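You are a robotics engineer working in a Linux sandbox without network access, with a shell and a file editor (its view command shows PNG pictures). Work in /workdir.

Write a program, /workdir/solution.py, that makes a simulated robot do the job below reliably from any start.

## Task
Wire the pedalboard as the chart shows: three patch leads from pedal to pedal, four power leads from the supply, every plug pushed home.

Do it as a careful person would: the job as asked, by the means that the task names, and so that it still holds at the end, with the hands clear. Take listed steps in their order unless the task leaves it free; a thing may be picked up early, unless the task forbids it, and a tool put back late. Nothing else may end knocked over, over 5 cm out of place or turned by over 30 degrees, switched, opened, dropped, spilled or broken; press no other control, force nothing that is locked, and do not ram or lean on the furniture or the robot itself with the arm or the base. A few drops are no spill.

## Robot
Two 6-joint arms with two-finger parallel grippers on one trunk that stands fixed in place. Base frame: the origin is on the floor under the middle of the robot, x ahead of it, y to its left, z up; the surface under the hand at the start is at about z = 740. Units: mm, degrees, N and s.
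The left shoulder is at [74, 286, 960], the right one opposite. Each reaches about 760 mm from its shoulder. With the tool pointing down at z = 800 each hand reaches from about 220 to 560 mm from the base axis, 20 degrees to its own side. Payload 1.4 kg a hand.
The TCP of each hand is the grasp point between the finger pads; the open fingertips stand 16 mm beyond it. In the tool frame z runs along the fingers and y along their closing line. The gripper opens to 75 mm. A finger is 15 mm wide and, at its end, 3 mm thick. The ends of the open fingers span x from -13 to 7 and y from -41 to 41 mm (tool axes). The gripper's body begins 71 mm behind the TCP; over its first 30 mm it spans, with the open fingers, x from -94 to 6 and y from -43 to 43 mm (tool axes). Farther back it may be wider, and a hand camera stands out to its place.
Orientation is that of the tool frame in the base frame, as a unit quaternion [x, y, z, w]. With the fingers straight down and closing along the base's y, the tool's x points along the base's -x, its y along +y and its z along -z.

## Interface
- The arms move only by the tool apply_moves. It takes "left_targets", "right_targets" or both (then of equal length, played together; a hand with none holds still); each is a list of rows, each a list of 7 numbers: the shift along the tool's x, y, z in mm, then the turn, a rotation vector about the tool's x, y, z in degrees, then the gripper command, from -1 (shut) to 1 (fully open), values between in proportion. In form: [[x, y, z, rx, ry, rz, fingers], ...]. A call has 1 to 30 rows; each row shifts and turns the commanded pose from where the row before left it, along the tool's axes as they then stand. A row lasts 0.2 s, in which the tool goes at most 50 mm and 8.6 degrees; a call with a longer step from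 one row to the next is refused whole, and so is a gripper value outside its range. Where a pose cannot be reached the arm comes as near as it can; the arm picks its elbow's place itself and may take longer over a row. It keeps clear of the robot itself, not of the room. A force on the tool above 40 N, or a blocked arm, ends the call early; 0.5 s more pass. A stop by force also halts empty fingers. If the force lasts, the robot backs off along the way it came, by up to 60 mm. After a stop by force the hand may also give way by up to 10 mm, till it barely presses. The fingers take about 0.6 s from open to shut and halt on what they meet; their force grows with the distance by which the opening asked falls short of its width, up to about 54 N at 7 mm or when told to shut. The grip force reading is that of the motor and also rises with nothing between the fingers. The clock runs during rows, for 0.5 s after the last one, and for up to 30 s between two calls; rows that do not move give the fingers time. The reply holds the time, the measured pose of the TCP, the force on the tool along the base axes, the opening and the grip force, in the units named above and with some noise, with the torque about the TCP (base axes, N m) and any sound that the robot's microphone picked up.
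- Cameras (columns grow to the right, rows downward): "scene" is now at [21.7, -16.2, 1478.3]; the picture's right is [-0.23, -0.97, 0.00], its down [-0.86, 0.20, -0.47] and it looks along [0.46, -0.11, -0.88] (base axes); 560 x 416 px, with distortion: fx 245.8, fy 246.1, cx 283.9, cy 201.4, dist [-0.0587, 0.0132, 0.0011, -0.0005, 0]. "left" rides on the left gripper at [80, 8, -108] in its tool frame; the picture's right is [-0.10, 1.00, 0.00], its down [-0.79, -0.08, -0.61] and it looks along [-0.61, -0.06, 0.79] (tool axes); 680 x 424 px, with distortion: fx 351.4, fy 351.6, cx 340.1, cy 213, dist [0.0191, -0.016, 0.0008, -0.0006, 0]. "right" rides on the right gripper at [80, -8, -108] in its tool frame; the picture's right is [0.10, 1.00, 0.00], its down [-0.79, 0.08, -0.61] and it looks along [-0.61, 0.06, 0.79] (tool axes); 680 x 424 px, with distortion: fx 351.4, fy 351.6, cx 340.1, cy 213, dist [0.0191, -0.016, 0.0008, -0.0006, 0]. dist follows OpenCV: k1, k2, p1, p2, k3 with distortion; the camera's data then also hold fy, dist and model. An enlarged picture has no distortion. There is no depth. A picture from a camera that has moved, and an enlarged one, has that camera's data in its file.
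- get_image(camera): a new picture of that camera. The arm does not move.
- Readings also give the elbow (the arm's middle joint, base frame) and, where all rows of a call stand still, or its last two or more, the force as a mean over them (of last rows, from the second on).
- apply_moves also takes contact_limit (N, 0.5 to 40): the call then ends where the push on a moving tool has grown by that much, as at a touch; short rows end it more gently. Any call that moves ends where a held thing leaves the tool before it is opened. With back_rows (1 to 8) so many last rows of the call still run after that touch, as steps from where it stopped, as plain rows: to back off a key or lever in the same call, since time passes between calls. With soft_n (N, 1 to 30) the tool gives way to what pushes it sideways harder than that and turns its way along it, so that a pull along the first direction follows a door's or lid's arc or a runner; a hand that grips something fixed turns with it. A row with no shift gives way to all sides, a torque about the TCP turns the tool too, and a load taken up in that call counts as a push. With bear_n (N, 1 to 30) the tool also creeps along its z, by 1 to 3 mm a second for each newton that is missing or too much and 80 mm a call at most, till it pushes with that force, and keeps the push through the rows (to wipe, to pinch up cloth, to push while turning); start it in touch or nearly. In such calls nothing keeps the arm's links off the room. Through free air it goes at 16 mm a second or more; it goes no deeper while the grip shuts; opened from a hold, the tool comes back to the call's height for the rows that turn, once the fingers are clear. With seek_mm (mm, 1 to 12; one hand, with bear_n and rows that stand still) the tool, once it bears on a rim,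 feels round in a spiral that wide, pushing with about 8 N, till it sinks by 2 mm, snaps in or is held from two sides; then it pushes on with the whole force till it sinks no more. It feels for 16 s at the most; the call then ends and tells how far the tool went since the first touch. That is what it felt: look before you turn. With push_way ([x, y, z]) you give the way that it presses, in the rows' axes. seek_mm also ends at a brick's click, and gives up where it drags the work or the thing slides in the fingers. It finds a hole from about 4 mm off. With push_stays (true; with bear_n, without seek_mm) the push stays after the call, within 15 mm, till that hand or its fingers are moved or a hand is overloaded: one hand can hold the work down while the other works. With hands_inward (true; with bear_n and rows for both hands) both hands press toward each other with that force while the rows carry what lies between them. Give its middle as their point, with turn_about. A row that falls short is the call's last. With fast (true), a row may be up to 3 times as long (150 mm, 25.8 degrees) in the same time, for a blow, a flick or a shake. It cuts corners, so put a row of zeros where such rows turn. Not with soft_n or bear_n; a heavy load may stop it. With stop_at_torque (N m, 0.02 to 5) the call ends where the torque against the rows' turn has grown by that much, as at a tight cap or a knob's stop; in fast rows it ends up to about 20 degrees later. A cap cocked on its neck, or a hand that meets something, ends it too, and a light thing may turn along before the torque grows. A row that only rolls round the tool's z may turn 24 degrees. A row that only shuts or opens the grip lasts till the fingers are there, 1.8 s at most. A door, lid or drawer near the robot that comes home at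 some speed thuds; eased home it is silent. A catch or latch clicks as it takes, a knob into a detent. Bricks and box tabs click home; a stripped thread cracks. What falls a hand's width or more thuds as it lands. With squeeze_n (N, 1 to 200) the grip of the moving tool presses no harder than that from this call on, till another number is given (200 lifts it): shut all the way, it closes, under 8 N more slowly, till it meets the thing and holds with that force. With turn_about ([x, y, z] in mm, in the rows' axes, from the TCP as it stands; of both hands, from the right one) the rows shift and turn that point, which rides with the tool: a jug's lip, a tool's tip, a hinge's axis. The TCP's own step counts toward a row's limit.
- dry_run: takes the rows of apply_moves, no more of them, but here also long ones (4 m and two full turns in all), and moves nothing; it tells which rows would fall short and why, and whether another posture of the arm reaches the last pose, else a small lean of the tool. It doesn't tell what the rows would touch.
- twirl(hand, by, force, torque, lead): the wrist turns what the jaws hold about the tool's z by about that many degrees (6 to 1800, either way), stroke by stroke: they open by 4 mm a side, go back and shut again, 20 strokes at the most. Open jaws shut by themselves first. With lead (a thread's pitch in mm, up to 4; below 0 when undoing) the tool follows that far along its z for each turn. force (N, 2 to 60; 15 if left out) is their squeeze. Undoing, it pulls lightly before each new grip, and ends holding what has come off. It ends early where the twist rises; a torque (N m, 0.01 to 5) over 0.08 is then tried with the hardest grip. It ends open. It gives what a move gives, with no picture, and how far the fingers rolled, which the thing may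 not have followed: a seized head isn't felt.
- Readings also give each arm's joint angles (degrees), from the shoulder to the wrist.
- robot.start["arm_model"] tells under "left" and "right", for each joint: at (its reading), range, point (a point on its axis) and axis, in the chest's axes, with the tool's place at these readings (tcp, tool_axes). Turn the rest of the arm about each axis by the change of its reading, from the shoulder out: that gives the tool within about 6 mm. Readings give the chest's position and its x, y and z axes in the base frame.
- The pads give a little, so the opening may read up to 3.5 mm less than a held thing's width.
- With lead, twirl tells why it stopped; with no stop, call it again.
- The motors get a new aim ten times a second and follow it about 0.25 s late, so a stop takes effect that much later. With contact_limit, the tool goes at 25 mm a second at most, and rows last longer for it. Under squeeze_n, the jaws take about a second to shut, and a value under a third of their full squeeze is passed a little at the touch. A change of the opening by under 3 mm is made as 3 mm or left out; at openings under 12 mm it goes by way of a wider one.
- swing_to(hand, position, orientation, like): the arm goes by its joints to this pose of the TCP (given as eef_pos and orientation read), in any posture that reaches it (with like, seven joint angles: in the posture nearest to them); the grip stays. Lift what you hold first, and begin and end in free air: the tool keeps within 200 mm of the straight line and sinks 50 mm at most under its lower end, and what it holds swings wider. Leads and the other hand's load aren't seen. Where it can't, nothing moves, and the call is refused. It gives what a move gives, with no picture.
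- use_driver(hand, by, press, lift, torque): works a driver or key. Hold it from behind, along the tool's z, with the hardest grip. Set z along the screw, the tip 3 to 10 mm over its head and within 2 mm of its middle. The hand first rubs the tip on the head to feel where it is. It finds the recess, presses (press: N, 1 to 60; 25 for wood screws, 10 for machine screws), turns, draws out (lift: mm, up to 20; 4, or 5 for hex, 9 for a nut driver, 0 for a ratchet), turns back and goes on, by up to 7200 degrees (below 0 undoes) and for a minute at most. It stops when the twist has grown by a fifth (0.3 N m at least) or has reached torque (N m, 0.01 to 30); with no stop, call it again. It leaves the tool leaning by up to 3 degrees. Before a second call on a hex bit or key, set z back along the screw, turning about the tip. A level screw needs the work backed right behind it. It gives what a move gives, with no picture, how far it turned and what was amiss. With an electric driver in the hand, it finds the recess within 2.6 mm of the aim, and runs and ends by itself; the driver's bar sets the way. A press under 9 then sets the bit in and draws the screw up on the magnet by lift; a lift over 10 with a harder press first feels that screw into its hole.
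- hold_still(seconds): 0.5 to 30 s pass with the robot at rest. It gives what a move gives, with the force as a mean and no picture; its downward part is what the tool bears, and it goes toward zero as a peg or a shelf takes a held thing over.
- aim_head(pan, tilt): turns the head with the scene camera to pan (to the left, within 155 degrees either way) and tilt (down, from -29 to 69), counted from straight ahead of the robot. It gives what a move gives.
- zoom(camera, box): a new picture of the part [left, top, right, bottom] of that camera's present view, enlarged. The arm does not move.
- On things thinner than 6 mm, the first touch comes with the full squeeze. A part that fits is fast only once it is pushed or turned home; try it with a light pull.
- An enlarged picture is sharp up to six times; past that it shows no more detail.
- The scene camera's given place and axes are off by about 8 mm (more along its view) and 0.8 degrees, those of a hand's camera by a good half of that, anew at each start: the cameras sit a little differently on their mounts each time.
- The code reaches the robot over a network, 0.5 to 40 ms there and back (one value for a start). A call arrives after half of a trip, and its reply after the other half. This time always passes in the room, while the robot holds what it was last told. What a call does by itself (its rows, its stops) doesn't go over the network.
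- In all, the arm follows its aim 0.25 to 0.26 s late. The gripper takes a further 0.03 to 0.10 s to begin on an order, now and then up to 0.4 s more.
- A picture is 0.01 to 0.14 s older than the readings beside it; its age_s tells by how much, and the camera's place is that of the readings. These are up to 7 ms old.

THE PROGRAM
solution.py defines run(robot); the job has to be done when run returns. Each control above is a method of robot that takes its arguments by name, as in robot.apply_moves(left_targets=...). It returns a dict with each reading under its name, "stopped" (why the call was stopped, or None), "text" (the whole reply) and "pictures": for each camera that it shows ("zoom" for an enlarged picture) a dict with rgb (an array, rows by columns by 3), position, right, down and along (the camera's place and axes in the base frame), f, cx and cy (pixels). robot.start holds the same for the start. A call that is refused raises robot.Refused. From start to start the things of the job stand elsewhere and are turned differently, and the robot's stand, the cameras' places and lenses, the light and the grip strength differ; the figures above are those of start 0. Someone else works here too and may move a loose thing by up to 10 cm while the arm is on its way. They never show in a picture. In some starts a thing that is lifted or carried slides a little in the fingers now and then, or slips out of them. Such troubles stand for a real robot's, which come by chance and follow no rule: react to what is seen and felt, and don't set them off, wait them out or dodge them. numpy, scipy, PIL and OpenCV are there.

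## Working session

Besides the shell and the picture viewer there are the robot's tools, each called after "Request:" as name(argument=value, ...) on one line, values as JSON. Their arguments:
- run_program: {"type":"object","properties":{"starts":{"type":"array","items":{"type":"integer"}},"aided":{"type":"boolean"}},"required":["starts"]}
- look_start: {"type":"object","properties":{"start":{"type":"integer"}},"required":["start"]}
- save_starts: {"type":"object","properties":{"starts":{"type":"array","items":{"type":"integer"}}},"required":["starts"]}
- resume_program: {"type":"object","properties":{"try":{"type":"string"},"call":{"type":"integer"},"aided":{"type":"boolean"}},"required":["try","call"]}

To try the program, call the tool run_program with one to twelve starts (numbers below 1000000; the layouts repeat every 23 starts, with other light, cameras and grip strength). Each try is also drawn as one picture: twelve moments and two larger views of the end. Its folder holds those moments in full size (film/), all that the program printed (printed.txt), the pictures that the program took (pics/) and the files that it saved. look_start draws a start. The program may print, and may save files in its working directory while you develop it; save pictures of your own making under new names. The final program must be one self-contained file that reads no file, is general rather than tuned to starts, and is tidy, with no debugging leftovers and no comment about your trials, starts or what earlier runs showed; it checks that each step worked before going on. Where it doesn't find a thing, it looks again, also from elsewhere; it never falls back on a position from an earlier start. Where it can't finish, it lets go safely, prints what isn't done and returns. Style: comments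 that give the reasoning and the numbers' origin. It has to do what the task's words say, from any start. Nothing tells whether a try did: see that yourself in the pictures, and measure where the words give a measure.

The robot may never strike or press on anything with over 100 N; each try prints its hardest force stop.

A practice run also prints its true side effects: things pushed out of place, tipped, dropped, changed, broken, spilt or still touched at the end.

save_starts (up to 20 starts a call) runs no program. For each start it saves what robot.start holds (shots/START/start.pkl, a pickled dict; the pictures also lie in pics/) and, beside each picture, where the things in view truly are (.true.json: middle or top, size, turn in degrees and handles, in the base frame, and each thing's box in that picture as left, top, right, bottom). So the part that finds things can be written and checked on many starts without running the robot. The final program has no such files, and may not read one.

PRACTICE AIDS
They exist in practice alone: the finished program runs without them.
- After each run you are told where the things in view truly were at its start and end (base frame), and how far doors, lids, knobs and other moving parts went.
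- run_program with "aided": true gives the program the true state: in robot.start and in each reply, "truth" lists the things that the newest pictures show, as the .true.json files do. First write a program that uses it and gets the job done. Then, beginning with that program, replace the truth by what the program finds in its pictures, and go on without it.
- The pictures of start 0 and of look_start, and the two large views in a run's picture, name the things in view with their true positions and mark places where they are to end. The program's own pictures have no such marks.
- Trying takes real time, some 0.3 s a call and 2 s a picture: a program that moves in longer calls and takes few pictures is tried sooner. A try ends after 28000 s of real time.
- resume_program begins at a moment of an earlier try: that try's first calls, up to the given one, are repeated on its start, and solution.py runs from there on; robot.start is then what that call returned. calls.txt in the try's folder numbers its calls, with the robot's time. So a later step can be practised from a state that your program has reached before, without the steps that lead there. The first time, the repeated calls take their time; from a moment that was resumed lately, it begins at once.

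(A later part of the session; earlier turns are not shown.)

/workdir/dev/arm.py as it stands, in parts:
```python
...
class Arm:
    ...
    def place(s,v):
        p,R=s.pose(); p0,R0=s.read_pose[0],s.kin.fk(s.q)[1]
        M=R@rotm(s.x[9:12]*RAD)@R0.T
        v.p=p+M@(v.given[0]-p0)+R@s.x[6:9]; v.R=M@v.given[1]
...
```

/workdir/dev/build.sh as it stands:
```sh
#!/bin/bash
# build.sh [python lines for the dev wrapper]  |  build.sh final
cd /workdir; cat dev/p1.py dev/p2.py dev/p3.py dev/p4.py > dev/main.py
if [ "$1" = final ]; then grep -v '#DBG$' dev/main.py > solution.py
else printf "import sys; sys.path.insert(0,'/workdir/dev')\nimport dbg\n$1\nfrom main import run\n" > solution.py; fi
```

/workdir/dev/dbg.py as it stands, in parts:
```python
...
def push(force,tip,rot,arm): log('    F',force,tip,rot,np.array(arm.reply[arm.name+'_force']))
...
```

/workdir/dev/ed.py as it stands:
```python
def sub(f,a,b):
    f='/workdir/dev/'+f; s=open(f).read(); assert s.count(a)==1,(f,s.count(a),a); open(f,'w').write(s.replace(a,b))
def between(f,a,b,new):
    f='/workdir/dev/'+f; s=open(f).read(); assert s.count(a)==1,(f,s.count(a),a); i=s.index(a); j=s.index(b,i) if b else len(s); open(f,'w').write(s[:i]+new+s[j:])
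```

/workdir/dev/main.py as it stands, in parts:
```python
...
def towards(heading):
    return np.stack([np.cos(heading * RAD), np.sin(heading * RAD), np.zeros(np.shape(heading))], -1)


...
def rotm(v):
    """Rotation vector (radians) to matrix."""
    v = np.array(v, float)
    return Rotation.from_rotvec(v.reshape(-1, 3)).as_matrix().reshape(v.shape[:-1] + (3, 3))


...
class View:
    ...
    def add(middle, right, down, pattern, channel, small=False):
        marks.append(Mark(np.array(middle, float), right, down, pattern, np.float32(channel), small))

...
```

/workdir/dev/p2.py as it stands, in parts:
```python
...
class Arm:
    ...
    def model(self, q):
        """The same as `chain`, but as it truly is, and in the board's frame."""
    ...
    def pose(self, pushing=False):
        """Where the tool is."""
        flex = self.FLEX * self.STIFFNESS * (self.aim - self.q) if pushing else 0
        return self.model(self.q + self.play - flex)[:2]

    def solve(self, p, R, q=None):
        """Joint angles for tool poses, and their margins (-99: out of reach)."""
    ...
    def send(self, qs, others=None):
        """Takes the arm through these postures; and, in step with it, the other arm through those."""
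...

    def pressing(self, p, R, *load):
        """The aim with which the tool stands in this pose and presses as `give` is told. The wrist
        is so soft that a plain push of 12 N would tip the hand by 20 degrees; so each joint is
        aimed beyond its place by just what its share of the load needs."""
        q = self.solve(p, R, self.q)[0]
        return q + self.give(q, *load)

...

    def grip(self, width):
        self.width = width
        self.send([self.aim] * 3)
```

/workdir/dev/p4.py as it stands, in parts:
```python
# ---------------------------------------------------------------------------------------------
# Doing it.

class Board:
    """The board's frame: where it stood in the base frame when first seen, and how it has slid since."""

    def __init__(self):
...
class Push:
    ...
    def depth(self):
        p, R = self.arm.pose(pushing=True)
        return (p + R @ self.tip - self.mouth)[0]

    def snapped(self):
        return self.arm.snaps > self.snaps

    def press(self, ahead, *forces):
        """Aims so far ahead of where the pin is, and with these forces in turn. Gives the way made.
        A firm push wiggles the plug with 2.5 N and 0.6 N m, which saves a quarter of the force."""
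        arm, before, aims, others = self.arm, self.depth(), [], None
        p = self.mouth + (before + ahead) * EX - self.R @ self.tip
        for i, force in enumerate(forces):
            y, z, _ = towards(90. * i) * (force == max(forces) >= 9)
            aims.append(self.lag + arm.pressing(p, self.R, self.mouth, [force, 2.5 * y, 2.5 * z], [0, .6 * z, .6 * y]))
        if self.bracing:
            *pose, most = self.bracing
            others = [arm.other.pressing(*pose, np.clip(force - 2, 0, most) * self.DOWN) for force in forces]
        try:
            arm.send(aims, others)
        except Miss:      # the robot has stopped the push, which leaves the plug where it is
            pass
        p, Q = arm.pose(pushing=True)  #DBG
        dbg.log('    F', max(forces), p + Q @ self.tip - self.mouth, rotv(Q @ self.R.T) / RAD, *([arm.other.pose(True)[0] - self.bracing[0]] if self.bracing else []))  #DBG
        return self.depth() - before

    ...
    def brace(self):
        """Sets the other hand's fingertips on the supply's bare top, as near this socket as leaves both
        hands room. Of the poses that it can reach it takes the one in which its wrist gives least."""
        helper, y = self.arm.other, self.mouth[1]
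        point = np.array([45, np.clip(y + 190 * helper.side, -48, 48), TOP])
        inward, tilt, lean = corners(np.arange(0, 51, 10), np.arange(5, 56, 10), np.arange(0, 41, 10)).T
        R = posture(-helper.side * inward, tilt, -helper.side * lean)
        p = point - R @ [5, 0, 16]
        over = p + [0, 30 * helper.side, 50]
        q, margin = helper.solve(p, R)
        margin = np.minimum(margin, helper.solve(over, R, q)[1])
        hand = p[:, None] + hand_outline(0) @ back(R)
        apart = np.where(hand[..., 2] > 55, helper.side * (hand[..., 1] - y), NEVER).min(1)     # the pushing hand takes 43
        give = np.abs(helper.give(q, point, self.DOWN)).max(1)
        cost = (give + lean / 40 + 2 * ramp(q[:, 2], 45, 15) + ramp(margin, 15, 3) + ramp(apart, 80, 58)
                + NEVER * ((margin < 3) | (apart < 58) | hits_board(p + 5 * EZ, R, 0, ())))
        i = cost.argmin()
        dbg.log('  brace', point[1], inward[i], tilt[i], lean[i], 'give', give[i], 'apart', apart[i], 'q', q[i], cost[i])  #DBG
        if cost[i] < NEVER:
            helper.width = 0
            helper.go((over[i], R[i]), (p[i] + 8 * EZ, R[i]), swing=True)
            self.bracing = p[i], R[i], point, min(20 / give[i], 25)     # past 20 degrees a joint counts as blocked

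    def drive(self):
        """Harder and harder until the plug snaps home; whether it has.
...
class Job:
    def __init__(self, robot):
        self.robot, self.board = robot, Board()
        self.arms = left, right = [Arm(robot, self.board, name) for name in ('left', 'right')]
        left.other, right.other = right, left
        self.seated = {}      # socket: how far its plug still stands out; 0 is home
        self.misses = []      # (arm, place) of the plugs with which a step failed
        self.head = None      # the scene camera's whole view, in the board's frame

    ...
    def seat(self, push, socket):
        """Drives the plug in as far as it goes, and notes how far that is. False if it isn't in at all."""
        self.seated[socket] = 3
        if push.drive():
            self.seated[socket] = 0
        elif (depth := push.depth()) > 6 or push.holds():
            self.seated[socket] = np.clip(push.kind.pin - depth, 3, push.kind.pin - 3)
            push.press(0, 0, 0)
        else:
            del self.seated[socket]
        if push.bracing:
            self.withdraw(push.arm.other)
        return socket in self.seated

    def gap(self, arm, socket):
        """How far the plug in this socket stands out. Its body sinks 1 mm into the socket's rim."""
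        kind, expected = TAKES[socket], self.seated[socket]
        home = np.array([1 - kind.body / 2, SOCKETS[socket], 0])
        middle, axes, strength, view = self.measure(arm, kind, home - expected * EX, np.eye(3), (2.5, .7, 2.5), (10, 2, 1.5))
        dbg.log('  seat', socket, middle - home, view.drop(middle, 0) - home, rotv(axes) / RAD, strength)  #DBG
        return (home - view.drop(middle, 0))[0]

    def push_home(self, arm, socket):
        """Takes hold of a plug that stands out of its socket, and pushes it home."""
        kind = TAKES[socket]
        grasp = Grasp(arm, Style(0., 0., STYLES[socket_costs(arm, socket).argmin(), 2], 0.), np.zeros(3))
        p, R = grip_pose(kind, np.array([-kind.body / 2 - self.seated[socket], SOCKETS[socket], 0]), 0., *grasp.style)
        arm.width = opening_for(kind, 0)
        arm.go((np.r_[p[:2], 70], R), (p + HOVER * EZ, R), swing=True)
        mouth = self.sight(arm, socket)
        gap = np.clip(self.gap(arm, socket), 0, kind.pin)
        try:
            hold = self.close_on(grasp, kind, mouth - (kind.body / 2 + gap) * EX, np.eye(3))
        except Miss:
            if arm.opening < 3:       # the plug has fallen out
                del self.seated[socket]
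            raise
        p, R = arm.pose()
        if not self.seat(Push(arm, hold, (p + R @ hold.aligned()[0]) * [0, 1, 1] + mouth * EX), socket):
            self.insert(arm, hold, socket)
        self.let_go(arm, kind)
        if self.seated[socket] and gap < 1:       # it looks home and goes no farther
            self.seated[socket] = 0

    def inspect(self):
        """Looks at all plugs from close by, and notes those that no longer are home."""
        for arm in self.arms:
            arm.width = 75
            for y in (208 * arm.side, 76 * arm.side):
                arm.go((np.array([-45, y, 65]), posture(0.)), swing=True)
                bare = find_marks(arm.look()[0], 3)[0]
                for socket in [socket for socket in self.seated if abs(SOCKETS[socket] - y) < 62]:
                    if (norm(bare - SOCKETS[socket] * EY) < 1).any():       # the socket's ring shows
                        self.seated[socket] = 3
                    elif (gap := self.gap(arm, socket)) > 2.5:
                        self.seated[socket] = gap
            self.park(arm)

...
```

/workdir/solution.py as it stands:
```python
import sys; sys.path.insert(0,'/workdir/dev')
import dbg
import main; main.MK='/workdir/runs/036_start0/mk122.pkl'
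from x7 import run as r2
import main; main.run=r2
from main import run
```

```bash
cd /workdir/dev && python - <<'EOF'
from ed import *
between('p2.py',"    def pressing(self","    def grip(",'''    def give(self, q, point, force):
        """How far the joints give when the tool presses on a point with this force. The wrist is so
        soft that a plain push of 12 N would tip the hand by 20 degrees; to push straight, each
        joint has to be aimed so far beyond its place."""
        points, axes = self.model(q)[2:]
        return np.cross(axes, point - points) @ force / 1000 * (1 / self.STIFFNESS + self.FLEX)

''')
between('p4.py',"        A firm push wiggles","        try:\n            arm.send(aims",'''        A firm push wiggles the plug by 2 degrees and 2.5 N, which saves a third of the force."""
        arm, before, aims, others = self.arm, self.depth(), [], None
        target = self.mouth + (before + ahead) * EX
        q = arm.solve(target - self.R @ self.tip, self.R, arm.q)[0]
        for i, force in enumerate(forces):
            y, z, _ = towards(90. * i) * (force == max(forces) >= 9)
            R = rotm([0, 2 * z * RAD, 2 * y * RAD]) @ self.R
            wiggle = arm.solve(target - R @ self.tip, R, q)[0] - q
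            wiggle /= max(np.abs(wiggle).max() / 6, 1)        # a nearly straight elbow would swing far
            aims.append(q + self.lag + wiggle + arm.give(q, self.mouth, [force, 2.5 * y, 2.5 * z]))
        if self.bracing:
            q, give = self.bracing        # past 20 degrees of give the robot would take the joint for blocked
            others = [q + give * np.clip(force - 2, 0, 20 / np.abs(give).max()) for force in forces]
''')
sub('p4.py',"*([arm.other.pose(True)[0] - self.bracing[0]] if self.bracing else [])","*([arm.other.pose(True)[0] - arm.other.model(self.bracing[0])[0]] if self.bracing else [])")
sub('p4.py',"""        give = np.abs(helper.give(q, point, self.DOWN)).max(1)
        cost = (give + lean""","""        give = helper.give(q, point, self.DOWN)
        cost = (np.abs(give).max(1) + lean""")
sub('p4.py',"'give', give[i],","'give', np.abs(give[i]).max(),")
sub('p4.py',"self.bracing = p[i], R[i], point, min(20 / give[i], 25)     # past 20 degrees a joint counts as blocked","self.bracing = q[i], give[i]")
EOF
grep -n "pressing" p?.py; sed -n '/^class Push/,/^class Job/p' p4.py
```

```text
class Push:
    """A held plug at its socket's mouth, and the pushes that take it in. They are level, since a side
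    force jams the pin. Each eases off again, for the robot takes a lasting one for a blocked arm."""
    DOWN = np.array([-.2, 0, -1])       # the way the other hand presses: down, and a little against the push

    def __init__(self, arm, hold, mouth):
        self.arm, self.kind, self.mouth = arm, hold.kind, mouth
        self.tip, self.R = hold.aligned()
        self.lag, self.snaps, self.bracing = arm.aim - arm.q, arm.snaps, None

    def depth(self):
        p, R = self.arm.pose(pushing=True)
        return (p + R @ self.tip - self.mouth)[0]

    def snapped(self):
        return self.arm.snaps > self.snaps

    def press(self, ahead, *forces):
        """Aims so far ahead of where the pin is, and with these forces in turn. Gives the way made.
        A firm push wiggles the plug by 2 degrees and 2.5 N, which saves a third of the force."""
        arm, before, aims, others = self.arm, self.depth(), [], None
        target = self.mouth + (before + ahead) * EX
        q = arm.solve(target - self.R @ self.tip, self.R, arm.q)[0]
        for i, force in enumerate(forces):
            y, z, _ = towards(90. * i) * (force == max(forces) >= 9)
            R = rotm([0, 2 * z * RAD, 2 * y * RAD]) @ self.R
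            wiggle = arm.solve(target - R @ self.tip, R, q)[0] - q
            wiggle /= max(np.abs(wiggle).max() / 6, 1)        # a nearly straight elbow would swing far
            aims.append(q + self.lag + wiggle + arm.give(q, self.mouth, [force, 2.5 * y, 2.5 * z]))
        if self.bracing:
            q, give = self.bracing        # past 20 degrees of give the robot would take the joint for blocked
            others = [q + give * np.clip(force - 2, 0, 20 / np.abs(give).max()) for force in forces]
        try:
            arm.send(aims, others)
        except Miss:      # the robot has stopped the push, which leaves the plug where it is
            pass
        p, Q = arm.pose(pushing=True)  #DBG
        dbg.log('    F', max(forces), p + Q @ self.tip - self.mouth, rotv(Q @ self.R.T) / RAD, *([arm.other.pose(True)[0] - arm.other.model(self.bracing[0])[0]] if self.bracing else []))  #DBG
        return self.depth() - before

    def enter(self):
        """Light pushes; whether the pin has found the hole. A patch plug slides in by 11 mm freely. A
        power plug stalls at 3.5 mm, which is within the error of its measured place, but then gives
        way by some 1.5 mm under 7.5 N, as it does not on the rim."""
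        for _ in range(5):
            if self.press(5, 1.5, 1.5) < 2.5:
                break
        gain = self.press(5, 4.5, 4.5) + self.press(5, 7.5, 7.5, 7.5, 3)
        return self.snapped() or (self.depth() > 8 if self.kind is PATCH else self.depth() + 2 * gain > 3.5) or self.holds()

    def holds(self):
        """A pull of about 2 N; whether the pin stays in. If not, it ends clear of the mouth."""
        before = self.depth()
        self.press(-14, 0, 0, 0)
        return self.depth() > before - 5

    def brace(self):
        """Sets the other hand's fingertips on the supply's bare top, as near this socket as leaves both
        hands room. Of the poses that it can reach it takes the one in which its wrist gives least."""
        helper, y = self.arm.other, self.mouth[1]
        point = np.array([45, np.clip(y + 190 * helper.side, -48, 48), TOP])
        inward, tilt, lean = corners(np.arange(0, 51, 10), np.arange(5, 56, 10), np.arange(0, 41, 10)).T
        R = posture(-helper.side * inward, tilt, -helper.side * lean)
        p = point - R @ [5, 0, 16]
        over = p + [0, 30 * helper.side, 50]
        q, margin = helper.solve(p, R)
        margin = np.minimum(margin, helper.solve(over, R, q)[1])
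        hand = p[:, None] + hand_outline(0) @ back(R)
        apart = np.where(hand[..., 2] > 55, helper.side * (hand[..., 1] - y), NEVER).min(1)     # the pushing hand takes 43
        give = helper.give(q, point, self.DOWN)
        cost = (np.abs(give).max(1) + lean / 40 + 2 * ramp(q[:, 2], 45, 15) + ramp(margin, 15, 3) + ramp(apart, 80, 58)
                + NEVER * ((margin < 3) | (apart < 58) | hits_board(p + 5 * EZ, R, 0, ())))
        i = cost.argmin()
        dbg.log('  brace', point[1], inward[i], tilt[i], lean[i], 'give', np.abs(give[i]).max(), 'apart', apart[i], 'q', q[i], cost[i])  #DBG
        if cost[i] < NEVER:
            helper.width = 0
            helper.go((over[i], R[i]), (p[i] + 8 * EZ, R[i]), swing=True)
            self.bracing = q[i], give[i]

    def drive(self):
        """Harder and harder until the plug snaps home; whether it has.

        Left to itself the board slides from 19 N on in its middle and from 13 N at its ends, where
        it turns about the far end; the plugs take 12 to 25 N. So the other hand holds the board
        down. It can't if this arm has reached across to its side."""
        y = self.mouth[1]
        if not self.snapped() and self.arm.side * y > 0:
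            self.brace()
        most = 28 if self.bracing else np.interp(abs(y), (0, 140, 280), (15.5, 12, 9))
        force = min(10.5, most)
        for _ in range(12):
            # A plug that seems 5 mm past home has slid in the fingers, or the board has.
            if self.snapped() or self.depth() > self.kind.pin + 5 or force > most:
                break
            if self.press(5, force - 4, *[force] * 8, .6 * force, 3) < 2.5 and not self.snapped():
                force += np.clip(most - force, .1, 2.5)
        if self.snapped():        # that is some 2 mm short of home
            force = min(force, 18)
            self.press(3, force - 4, *[force] * 5, .6 * force, 3)
        self.press(0, 1.5, 0, 0)
        dbg.log('  pushed', y, self.snapped(), force, self.depth())  #DBG
        return self.snapped()


class Job:
```

```bash
cd /workdir/dev && python - <<'EOF'
from ed import *
sub('p4.py','''    def drive(self):
        """Harder and harder until the plug snaps home; whether it has.
''','''    def drive(self, most):
        """Harder and harder, up to this force, until the plug snaps home; whether it has.
''')
sub('p4.py',"""        most = 28 if self.bracing else np.interp(abs(y), (0, 140, 280), (15.5, 12, 9))
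""","""        if not self.bracing:
            most = np.interp(abs(y), (0, 140, 280), (15.5, 12, 9))
""")
sub('p4.py',"""            # A plug that seems 5 mm past home has slid in the fingers, or the board has.
            if self.snapped() or self.depth() > self.kind.pin + 5 or force > most:
""","""            # If the plug seems to be past home, the board or the fingers have slid; a new grip does better.
            if self.snapped() or self.depth() > self.kind.pin + (5 if force < 21 else 0) or force > most:
""")
sub('p4.py',"""        if push.drive():
            self.seated[socket] = 0
""","""        if push.drive(18 if socket in self.snapped else 28):      # a plug snaps only once
            self.seated[socket] = 0
            self.snapped.add(socket)
""")
sub('p4.py',"""        self.misses = []      #""","""        self.snapped = set()  # the sockets in which a plug was heard to snap
        self.misses = []      #""")
sub('p4.py',"""        gap = np.clip(self.gap(arm, socket), 0, kind.pin)
        try:""","""        gap = np.clip(self.gap(arm, socket), 0, kind.pin)
        if socket in self.snapped and gap < HOME:
            self.seated[socket] = 0
            return
        if gap > 5:
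            self.snapped.discard(socket)
        try:""")
sub('p4.py',"elif (gap := self.gap(arm, socket)) > 2.5:","elif (gap := self.gap(arm, socket)) > HOME:")
sub('p4.py',"""# Doing it.

""","""# Doing it.

HOME = 2.2      # a plug that is home measures as standing out by 0.5 mm, give or take 0.6

""")
EOF
./build.sh "dbg.STOP=32"; cat > /workdir/dev/sum.sh <<'EOF'
#!/bin/bash
# one line per round
for d in "$@"; do echo "## $d"; awk '
/^== round/ {if(l)print l; l=sprintf("r%s c%s",$3,$5); n=0}
/^ step/ {s=$0; sub(/^ step /,"",s); gsub(/\.[0-9]+/,"",s); sub(/ \([0-9]+ \[.*/,"",s); sub(/ \[0 0\]/,"",s); sub(/ \(0 0 30 0\)/,"",s); sub(/None.*/,"LAY",s); l=l" "s}
/  mark/ {n++}
/pushed/ {l=l sprintf(" | %s%s %sN d%.0f",(n>1? n"x ":""),($3=="True"?"ok":"NO"),int($4),$5)}
/stops so far/ {l=l (/40 N \(the/?" F!":" b")}
/out of reach,/ {l=l" R!"}
/caught/ {l=l" CAUGHT"}
/^  seat/ {g=$0; sub(/^[^]]*\] \[/,"",g); split(g,a," "); l=l" g"a[1]}
/^MISS/ {l=l" "substr($0,1,70)}
/^END/ {print l; print $0}' /workdir/runs/$d/log.txt; done
EOF
chmod +x sum.sh; ./sum.sh 042_start1
```

```text
## 042_start1
r1 c27 7 orange [-151 327] 81 left DRIVE OUT | ok 13N d32
r2 c69 1 orange [-180 156] -146 left (0 0 20 0) PHASE IN  | 2x ok 15N d33
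r3 c125 10 orange [-156 7] 76 right REVERB IN | ok 10N d31
r4 c168 6 orange [-191 -242] -166 right (180 0 20 0) LAY
r5 c188 1 orange [-174 -145] 135 right (-8 0 20 0) DELAY OUT  | ok 13N d32
r6 c230 13 blue [-271 -185] -96 right (0 -25 20 0) DELAY IN | ok 13N d33
r7 c270 4 blue [-241 98] 101 right (0 -15 30 0) PHASE OUT  | NO 12N d24
r8 c307 g-10.3 | ok 15N d30
r9 c329 4 black [-90 -249] -96 right REVERB 9V | ok 18N d12
r10 c379 0 black [-184 -136] 68 right supply 4  F! MISS stopped in row 1 (right hand): the force on the tool passed its l
r11 c397 4 black [-184 -134] 72 right supply 4  | ok 18N d13
r12 c436 4 white [-135 -60] 89 right DELAY 9V | ok 10N d7
r13 c476 0 white [-180 -67] 110 right supply 3  | ok 15N d10
r14 c517 6 black [-71 318] 81 left DRIVE 9V | ok 15N d14
r15 c567 3 black [-198 134] -86 left supply 1  | ok 10N d13
r16 c603 8 white [-23 333] 76 left (0 15 30 0) PHASE 9V | ok 10N d10
r17 c648 7 white [-182 169] 110 left (180 0 30 0) LAY
r18 c669 0 white [-171 22] -134 left supply 2  | ok 10N d13
r19 c706 g-0.6 g-0.2 g-0.6 g0.3 g-0.0 g0.0 g0.7 g-1.1 g0.2 g-0.4 g-0.0 g-0.5 g0.0 g0.1
r20 c730
END calls 730 t 1093.20 real 2021.46 cpu 69.63
```

Request:
run_program(starts=[2,3,11,5])

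```text
start 2: the program ran to its end; ended at 1138 s after 693 calls; force stops 1, the hardest at 40 N; side effects: none; picture: runs/046_start2/film.png
truly, at the start (base frame, mm): orange patch lead middle [235.0, 128.0, 743.0]; orange patch plug middle [204.0, 226.0, 746.0], turned -142.0 degrees; orange patch plug middle [266.0, 30.0, 746.0], turned -142.0 degrees; orange patch lead middle [234.0, -231.0, 747.0]; orange patch plug middle [257.0, -131.0, 746.0], turned 168.0 degrees; orange patch plug middle [218.0, -333.0, 747.0], turned -14.0 degrees; blue patch lead middle [237.0, -167.0, 743.0]; blue patch plug middle [217.0, 12.0, 746.0], turned -156.0 degrees; blue patch plug middle [256.0, -346.0, 746.0], turned -158.0 degrees; black power lead middle [347.0, -5.0, 742.0]; black power plug middle [327.0, 146.0, 745.0], turned -163.0 degrees; black power plug middle [366.0, -156.0, 745.0], turned -165.0 degrees; white power lead middle [330.0, -181.0, 742.0]; white power plug middle [328.0, -72.0, 745.0], turned -166.0 degrees; white power plug middle [333.0, -290.0, 745.0], turned -167.0 degrees; white power lead middle [371.0, 137.0, 742.0]
truly, at the end (base frame, mm): orange patch lead middle [334.0, 137.0, 775.0]; orange patch plug middle [398.0, 109.0, 781.0], turned 89.0 degrees; orange patch plug middle [399.0, 154.0, 781.0], turned -110.0 degrees; orange patch lead middle [378.0, -188.0, 779.0]; orange patch plug middle [394.0, -226.0, 781.0], turned 88.0 degrees; orange patch plug middle [351.0, -220.0, 758.0], turned -111.0 degrees; blue patch lead middle [310.0, -48.0, 770.0]; blue patch plug middle [397.0, 48.0, 781.0], turned -60.0 degrees; blue patch plug middle [392.0, -164.0, 781.0], turned -100.0 degrees; black power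 lead middle [315.0, -4.0, 742.0]; black power plug middle [329.0, 149.0, 746.0], turned 180.0 degrees; black power plug middle [299.0, -156.0, 746.0], turned 0.0 degrees; white power lead middle [332.0, -181.0, 742.0]; white power plug middle [328.0, -72.0, 746.0], turned -178.0 degrees; white power plug middle [337.0, -290.0, 746.0], turned 1.0 degrees; white power lead middle [318.0, 138.0, 742.0]
Once more, for the right arm fell short
right arm: the right arm fell short
No loose plug can be taken.
Not done: DELAY IN, REVERB IN, DRIVE 9V, supply 1, PHASE 9V, supply 2, supply 3, DELAY 9V, supply 4, REVERB 9V
calls 693 real 2331

start 3: the program ran to its end; ended at 1025 s after 696 calls; force stops 0; side effects: none; picture: runs/046_start3/film.png
truly, at the start (base frame, mm): orange patch lead middle [318.0, 218.0, 745.0]; orange patch plug middle [312.0, 321.0, 747.0], turned -89.0 degrees; orange patch plug middle [322.0, 116.0, 747.0], turned -89.0 degrees; orange patch lead middle [297.0, -98.0, 743.0]; orange patch plug middle [295.0, 5.0, 746.0], turned -158.0 degrees; orange patch plug middle [299.0, -201.0, 746.0], turned -158.0 degrees; blue patch lead middle [235.0, 26.0, 743.0]; blue patch plug middle [229.0, 206.0, 746.0], turned -160.0 degrees; blue patch plug middle [241.0, -154.0, 746.0], turned -159.0 degrees; black power lead middle [312.0, 224.0, 742.0]; black power plug middle [274.0, 369.0, 745.0], turned -156.0 degrees; black power plug middle [357.0, 81.0, 745.0], turned -39.0 degrees; white power lead middle [368.0, -111.0, 742.0]; white power plug middle [352.0, -3.0, 745.0], turned -158.0 degrees; white power plug middle [385.0, -219.0, 745.0], turned -160.0 degrees; white power lead middle [363.0, 284.0, 742.0]
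truly, at the end (base frame, mm): orange patch lead middle [436.0, 241.0, 777.0]; orange patch plug middle [503.0, 256.0, 781.0], turned 76.0 degrees; orange patch plug middle [499.0, 211.0, 781.0], turned -95.0 degrees; orange patch lead middle [401.0, -131.0, 774.0]; orange patch plug middle [466.0, -123.0, 781.0], turned -94.0 degrees; orange patch plug middle [462.0, -167.0, 781.0], turned 99.0 degrees; blue patch lead middle [413.0, 57.0, 772.0]; blue patch plug middle [492.0, 150.0, 781.0], turned 71.0 degrees; blue patch plug middle [472.0, -61.0, 781.0], turned 91.0 degrees; black power lead middle [427.0, 203.0, 769.0]; black power plug middle [498.0, 287.0, 781.0], turned -18.0 degrees; black power plug middle [480.0, 90.0, 781.0], turned -97.0 degrees; white power lead middle [417.0, -19.0, 778.0]; white power plug middle [474.0, 30.0, 781.0], turned -96.0 degrees; white power plug middle [462.0, -91.0, 781.0], turned -120.0 degrees; white power lead middle [432.0, 132.0, 783.0]
All seven leads are in.
calls 696 real 2296

start 11: the program ran to its end; ended at 972 s after 635 calls; force stops 0; side effects: none; picture: runs/046_start11/film.png
truly, at the start (base frame, mm): orange patch lead middle [364.0, 171.0, 745.0]; orange patch plug middle [336.0, 270.0, 746.0], turned 8.0 degrees; orange patch plug middle [394.0, 72.0, 747.0], turned -123.0 degrees; orange patch lead middle [360.0, -116.0, 743.0]; orange patch plug middle [352.0, -14.0, 746.0], turned -155.0 degrees; orange patch plug middle [367.0, -219.0, 746.0], turned -155.0 degrees; blue patch lead middle [294.0, -38.0, 743.0]; blue patch plug middle [295.0, 141.0, 746.0], turned -162.0 degrees; blue patch plug middle [293.0, -218.0, 746.0], turned -162.0 degrees; black power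 lead middle [395.0, 96.0, 742.0]; black power plug middle [403.0, 247.0, 745.0], turned -173.0 degrees; black power plug middle [386.0, -56.0, 745.0], turned -175.0 degrees; white power lead middle [402.0, -240.0, 742.0]; white power plug middle [411.0, -131.0, 745.0], turned -172.0 degrees; white power plug middle [393.0, -348.0, 745.0], turned -173.0 degrees; white power lead middle [491.0, 179.0, 742.0]
truly, at the end (base frame, mm): orange patch lead middle [500.0, -272.0, 774.0]; orange patch plug middle [560.0, -247.0, 781.0], turned 96.0 degrees; orange patch plug middle [567.0, -291.0, 781.0], turned -116.0 degrees; orange patch lead middle [440.0, 102.0, 775.0]; orange patch plug middle [508.0, 85.0, 781.0], turned 98.0 degrees; orange patch plug middle [501.0, 128.0, 781.0], turned -105.0 degrees; blue patch lead middle [450.0, -85.0, 768.0]; blue patch plug middle [518.0, 23.0, 781.0], turned -74.0 degrees; blue patch plug middle [551.0, -186.0, 781.0], turned -180.0 degrees; black power lead middle [441.0, 59.0, 769.0]; black power plug middle [489.0, 158.0, 781.0], turned -20.0 degrees; black power plug middle [520.0, -38.0, 781.0], turned -82.0 degrees; white power lead middle [485.0, -160.0, 777.0]; white power plug middle [529.0, -97.0, 782.0], turned -89.0 degrees; white power plug middle [549.0, -217.0, 781.0], turned -103.0 degrees; white power lead middle [471.0, 231.0, 742.0]
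No loose plug can be taken.
Not done: PHASE 9V, supply 2
calls 635 real 2004

start 5: the program ran to its end; ended at 1148 s after 749 calls; force stops 0; side effects: none; picture: runs/046_start5/film.png
truly, at the start (base frame, mm): orange patch lead middle [316.0, 221.0, 743.0]; orange patch plug middle [312.0, 324.0, 746.0], turned -157.0 degrees; orange patch plug middle [320.0, 118.0, 746.0], turned -157.0 degrees; orange patch lead middle [305.0, -167.0, 743.0]; orange patch plug middle [314.0, -64.0, 746.0], turned -164.0 degrees; orange patch plug middle [297.0, -269.0, 746.0], turned -164.0 degrees; blue patch lead middle [265.0, -20.0, 743.0]; blue patch plug middle [271.0, 160.0, 746.0], turned -164.0 degrees; blue patch plug middle [260.0, -199.0, 746.0], turned -163.0 degrees; black power lead middle [395.0, 71.0, 742.0]; black power plug middle [354.0, 218.0, 745.0], turned -155.0 degrees; black power plug middle [435.0, -76.0, 745.0], turned -155.0 degrees; white power lead middle [409.0, -201.0, 743.0]; white power plug middle [359.0, -105.0, 745.0], turned 17.0 degrees; white power plug middle [457.0, -296.0, 745.0], turned -136.0 degrees; white power lead middle [438.0, 231.0, 742.0]
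truly, at the end (base frame, mm): orange patch lead middle [457.0, 234.0, 777.0]; orange patch plug middle [523.0, 250.0, 781.0], turned 72.0 degrees; orange patch plug middle [521.0, 205.0, 781.0], turned -94.0 degrees; orange patch lead middle [439.0, -141.0, 774.0]; orange patch plug middle [503.0, -130.0, 781.0], turned -33.0 degrees; orange patch plug middle [501.0, -174.0, 781.0], turned 95.0 degrees; blue patch lead middle [429.0, 52.0, 767.0]; blue patch plug middle [518.0, 143.0, 781.0], turned -60.0 degrees; blue patch plug middle [507.0, -68.0, 781.0], turned 137.0 degrees; black power lead middle [448.0, 193.0, 772.0]; black power plug middle [517.0, 281.0, 781.0], turned -87.0 degrees; black power plug middle [507.0, 83.0, 780.0], turned -99.0 degrees; white power lead middle [449.0, -29.0, 774.0]; white power plug middle [498.0, -99.0, 781.0], turned 37.0 degrees; white power plug middle [504.0, 23.0, 781.0], turned 88.0 degrees; white power lead middle [458.0, 123.0, 776.0]
Once more, for the fingers closed at 0.0 mm, not on the plug alone
All seven leads are in.
calls 749 real 2348
```

```bash
cd /workdir/dev && ./sum.sh 046_start2 046_start3 046_start11 046_start5
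```

```text
## 046_start2
r1 c27 -42 white [-28 86] -88 left (0 15 30 0) LAY
r2 c46 -41 black [-32 -97] -80 left (0 15 30 0) LAY
r3 c66 10 orange [-137 96] -71 left (0 0 30 2) DRIVE OUT | ok 15N d32
r4 c114 9 orange [-191 238] 169 right (180 0 -20 2) LAY R! MISS the right arm fell short R!
r5 c143 1 orange [-134 101] -114 left (0 0 30 2) PHASE IN  | ok 10N d32
r6 c184 12 orange [-142 -85] 77 right DELAY OUT | ok 13N d31
r7 c224 15 blue [-140 -280] -82 right LAY
r8 c243 15 blue [-99 -280] -82 right LAY
r9 c263 15 blue [-76 -282] -84 right LAY
r10 c281 15 blue [-98 -301] -86 right LAY
r11 c299 15 blue [-122 -301] -88 right LAY
r12 c318 15 blue [-97 -272] -88 right LAY
r13 c338 15 blue [-122 -273] -90 right LAY
r14 c359 15 blue [-98 -244] -90 right (180 0 30 0) LAY
r15 c378 15 blue [-72 -275] -88 right LAY
r16 c396 15 blue [-99 -276] -89 right LAY
r17 c416 15 blue [-123 -278] -91 right LAY
r18 c436 15 blue [-98 -250] -91 right LAY
r19 c455 18 blue [-151 42] 111 right (0 0 30 2) PHASE OUT | NO 12N d22
r20 c497 g-10.6 | ok 18N d30
r21 c520 0 blue [-123 -150] -78 right (0 0 20 0) DELAY IN  b b b | NO 28N d29
r22 c578 g-3.4 b b b | NO 28N d27
r23 c609 g-3.8 b b b | NO 28N d27
r24 c640 g-3.5 b b F! | NO 28N d27
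r25 c671
END calls 693 t 1137.50 real 2330.79 cpu 135.68
## 046_start3
r1 c27 7 orange [-163 -252] -82 right (8 0 20 0) REVERB IN | ok 10N d32
r2 c64 0 orange [-179 -152] 146 right DELAY OUT  | ok 10N d32
r3 c107 11 orange [-198 250] 99 left (0 0 30 2) DRIVE OUT | ok 10N d33
r4 c148 8 orange [-178 153] -146 left (180 0 30 2) LAY
r5 c168 0 orange [-111 85] -105 left PHASE IN  | 2x ok 10N d33
r6 c225 12 blue [-269 126] 97 left (-16 0 20 0) PHASE OUT | ok 10N d31
r7 c267 4 blue [-229 -112] -110 left (0 0 30 2) DELAY IN  | NO 12N d23
r8 c305 g-9.3 | ok 15N d31
r9 c327 3 black [-98 31] 96 right REVERB 9V | ok 15N d10
r10 c376 4 black [-107 -15] 65 right [26 15] supply 4  | ok 15N d9
r11 c413 4 white [-74 -271] -74 right DELAY 9V | ok 13N d10
r12 c456 1 white [-161 -136] 92 right [10 0] supply 3  | ok 13N d9
r13 c494 6 black [-243 306] 96 left DRIVE 9V | ok 15N d11
r14 c545 0 black [-230 122] -95 left supply 1  | ok 13N d11
r15 c586 5 white [-141 119] -88 left [10 0] PHASE 9V | ok 15N d9
r16 c634 0 white [-165 58] -85 left supply 2  | ok 10N d9
r17 c672 g0.4 g0.3 g-0.9 g-0.8 g-0.6 g-0.9 g-0.1 g0.0 g0.0 g-0.5 g-0.0 g-0.6 g-0.4 g-0.4
r18 c696
END calls 696 t 1025.50 real 2296.02 cpu 65.37
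## 046_start11
r1 c27 -44 white [-54 168] -117 left (180 0 30 0) LAY
r2 c45 6 orange [-187 -101] -94 left DRIVE OUT | ok 15N d31
r3 c93 5 orange [-176 277] 144 left (180 0 30 0) LAY
r4 c114 0 orange [-176 150] -146 left PHASE IN  | ok 15N d33
r5 c157 9 blue [-260 -88] -98 right (8 0 20 0) DELAY IN | ok 15N d32
r6 c198 2 blue [-213 137] 109 right PHASE OUT  | ok 10N d33
r7 c235 16 orange [-142 367] 95 right (0 15 30 2) DELAY OUT | ok 10N d32
r8 c285 7 orange [-193 -158] 170 right (180 0 30 2) LAY
r9 c305 4 orange [-162 -252] -136 right (8 0 20 2) REVERB IN  | ok 13N d34
r10 c349 4 black [-133 -215] -100 right supply 4 | ok 10N d11
r11 c394 0 black [-199 -196] -85 right REVERB 9V  | ok 13N d11
r12 c434 7 black [-81 345] 77 left DRIVE 9V | ok 13N d10
r13 c482 0 black [-208 117] -88 left supply 1  | ok 10N d11
r14 c521 7 white [-184 -243] -103 right DELAY 9V | ok 10N d9
r15 c566 1 white [-186 -49] 122 right (-8 0 30 0) supply 3  | NO 23N d10
r16 c609 g-2.5 | ok 15N d11
r17 c631
END calls 635 t 971.90 real 2004.18 cpu 54.67
## 046_start5
r1 c27 7 orange [-200 -308] -90 right (0 0 20 0) REVERB IN | ok 15N d32
r2 c69 0 orange [-181 -155] 148 right (0 0 20 0) DELAY OUT  | ok 10N d33
r3 c113 10 orange [-216 266] 94 left (0 0 30 2) DRIVE OUT | ok 10N d32
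r4 c154 9 orange [-184 166] -152 left (180 0 30 2) LAY
r5 c177 0 orange [-131 100] -116 left PHASE IN  | ok 10N d31
r6 c220 12 blue [-249 99] 91 left (-16 0 20 0) PHASE OUT | ok 13N d32
r7 c261 3 blue [-232 -107] -113 left (0 0 30 2) DELAY IN  | NO 12N d23
r8 c300 g-9.8 | ok 15N d30
r9 c324 4 white [-147 -152] 115 right DELAY 9V | ok 13N d8
r10 c367 0 white [-186 -115] 112 right supply 3  | ok 13N d11
r11 c406 6 white [-98 298] 95 left PHASE 9V | ok 10N d8
r12 c449 10 white [-155 114] 42 left (180 0 0 0) LAY MISS the fingers closed at 0.0 mm, not on the plug alone
r13 c466 8 white [-144 126] 68 left (180 0 30 0) LAY
r14 c490 3 white [-201 65] -149 left (16 0 30 0) supply 2  | ok 10N d12
r15 c533 6 black [-92 -336] -89 right REVERB 9V | ok 13N d12
r16 c583 1 black [-195 -150] 70 right supply 4  | ok 18N d13
r17 c626 8 black [-168 173] 106 left (-16 0 30 0) DRIVE 9V | ok 10N d10
r18 c672 1 black [-227 115] -104 left supply 1  | 2x ok 15N d9
r19 c725 g-1.1 g-0.6 g-1.1 g0.0 g-0.1 g-0.2 g-1.2 g-0.3 g-0.3 g-0.6 g0.4 g0.3 g0.1 g0.3
r20 c749
END calls 749 t 1148.10 real 2348.14 cpu 69.85
```

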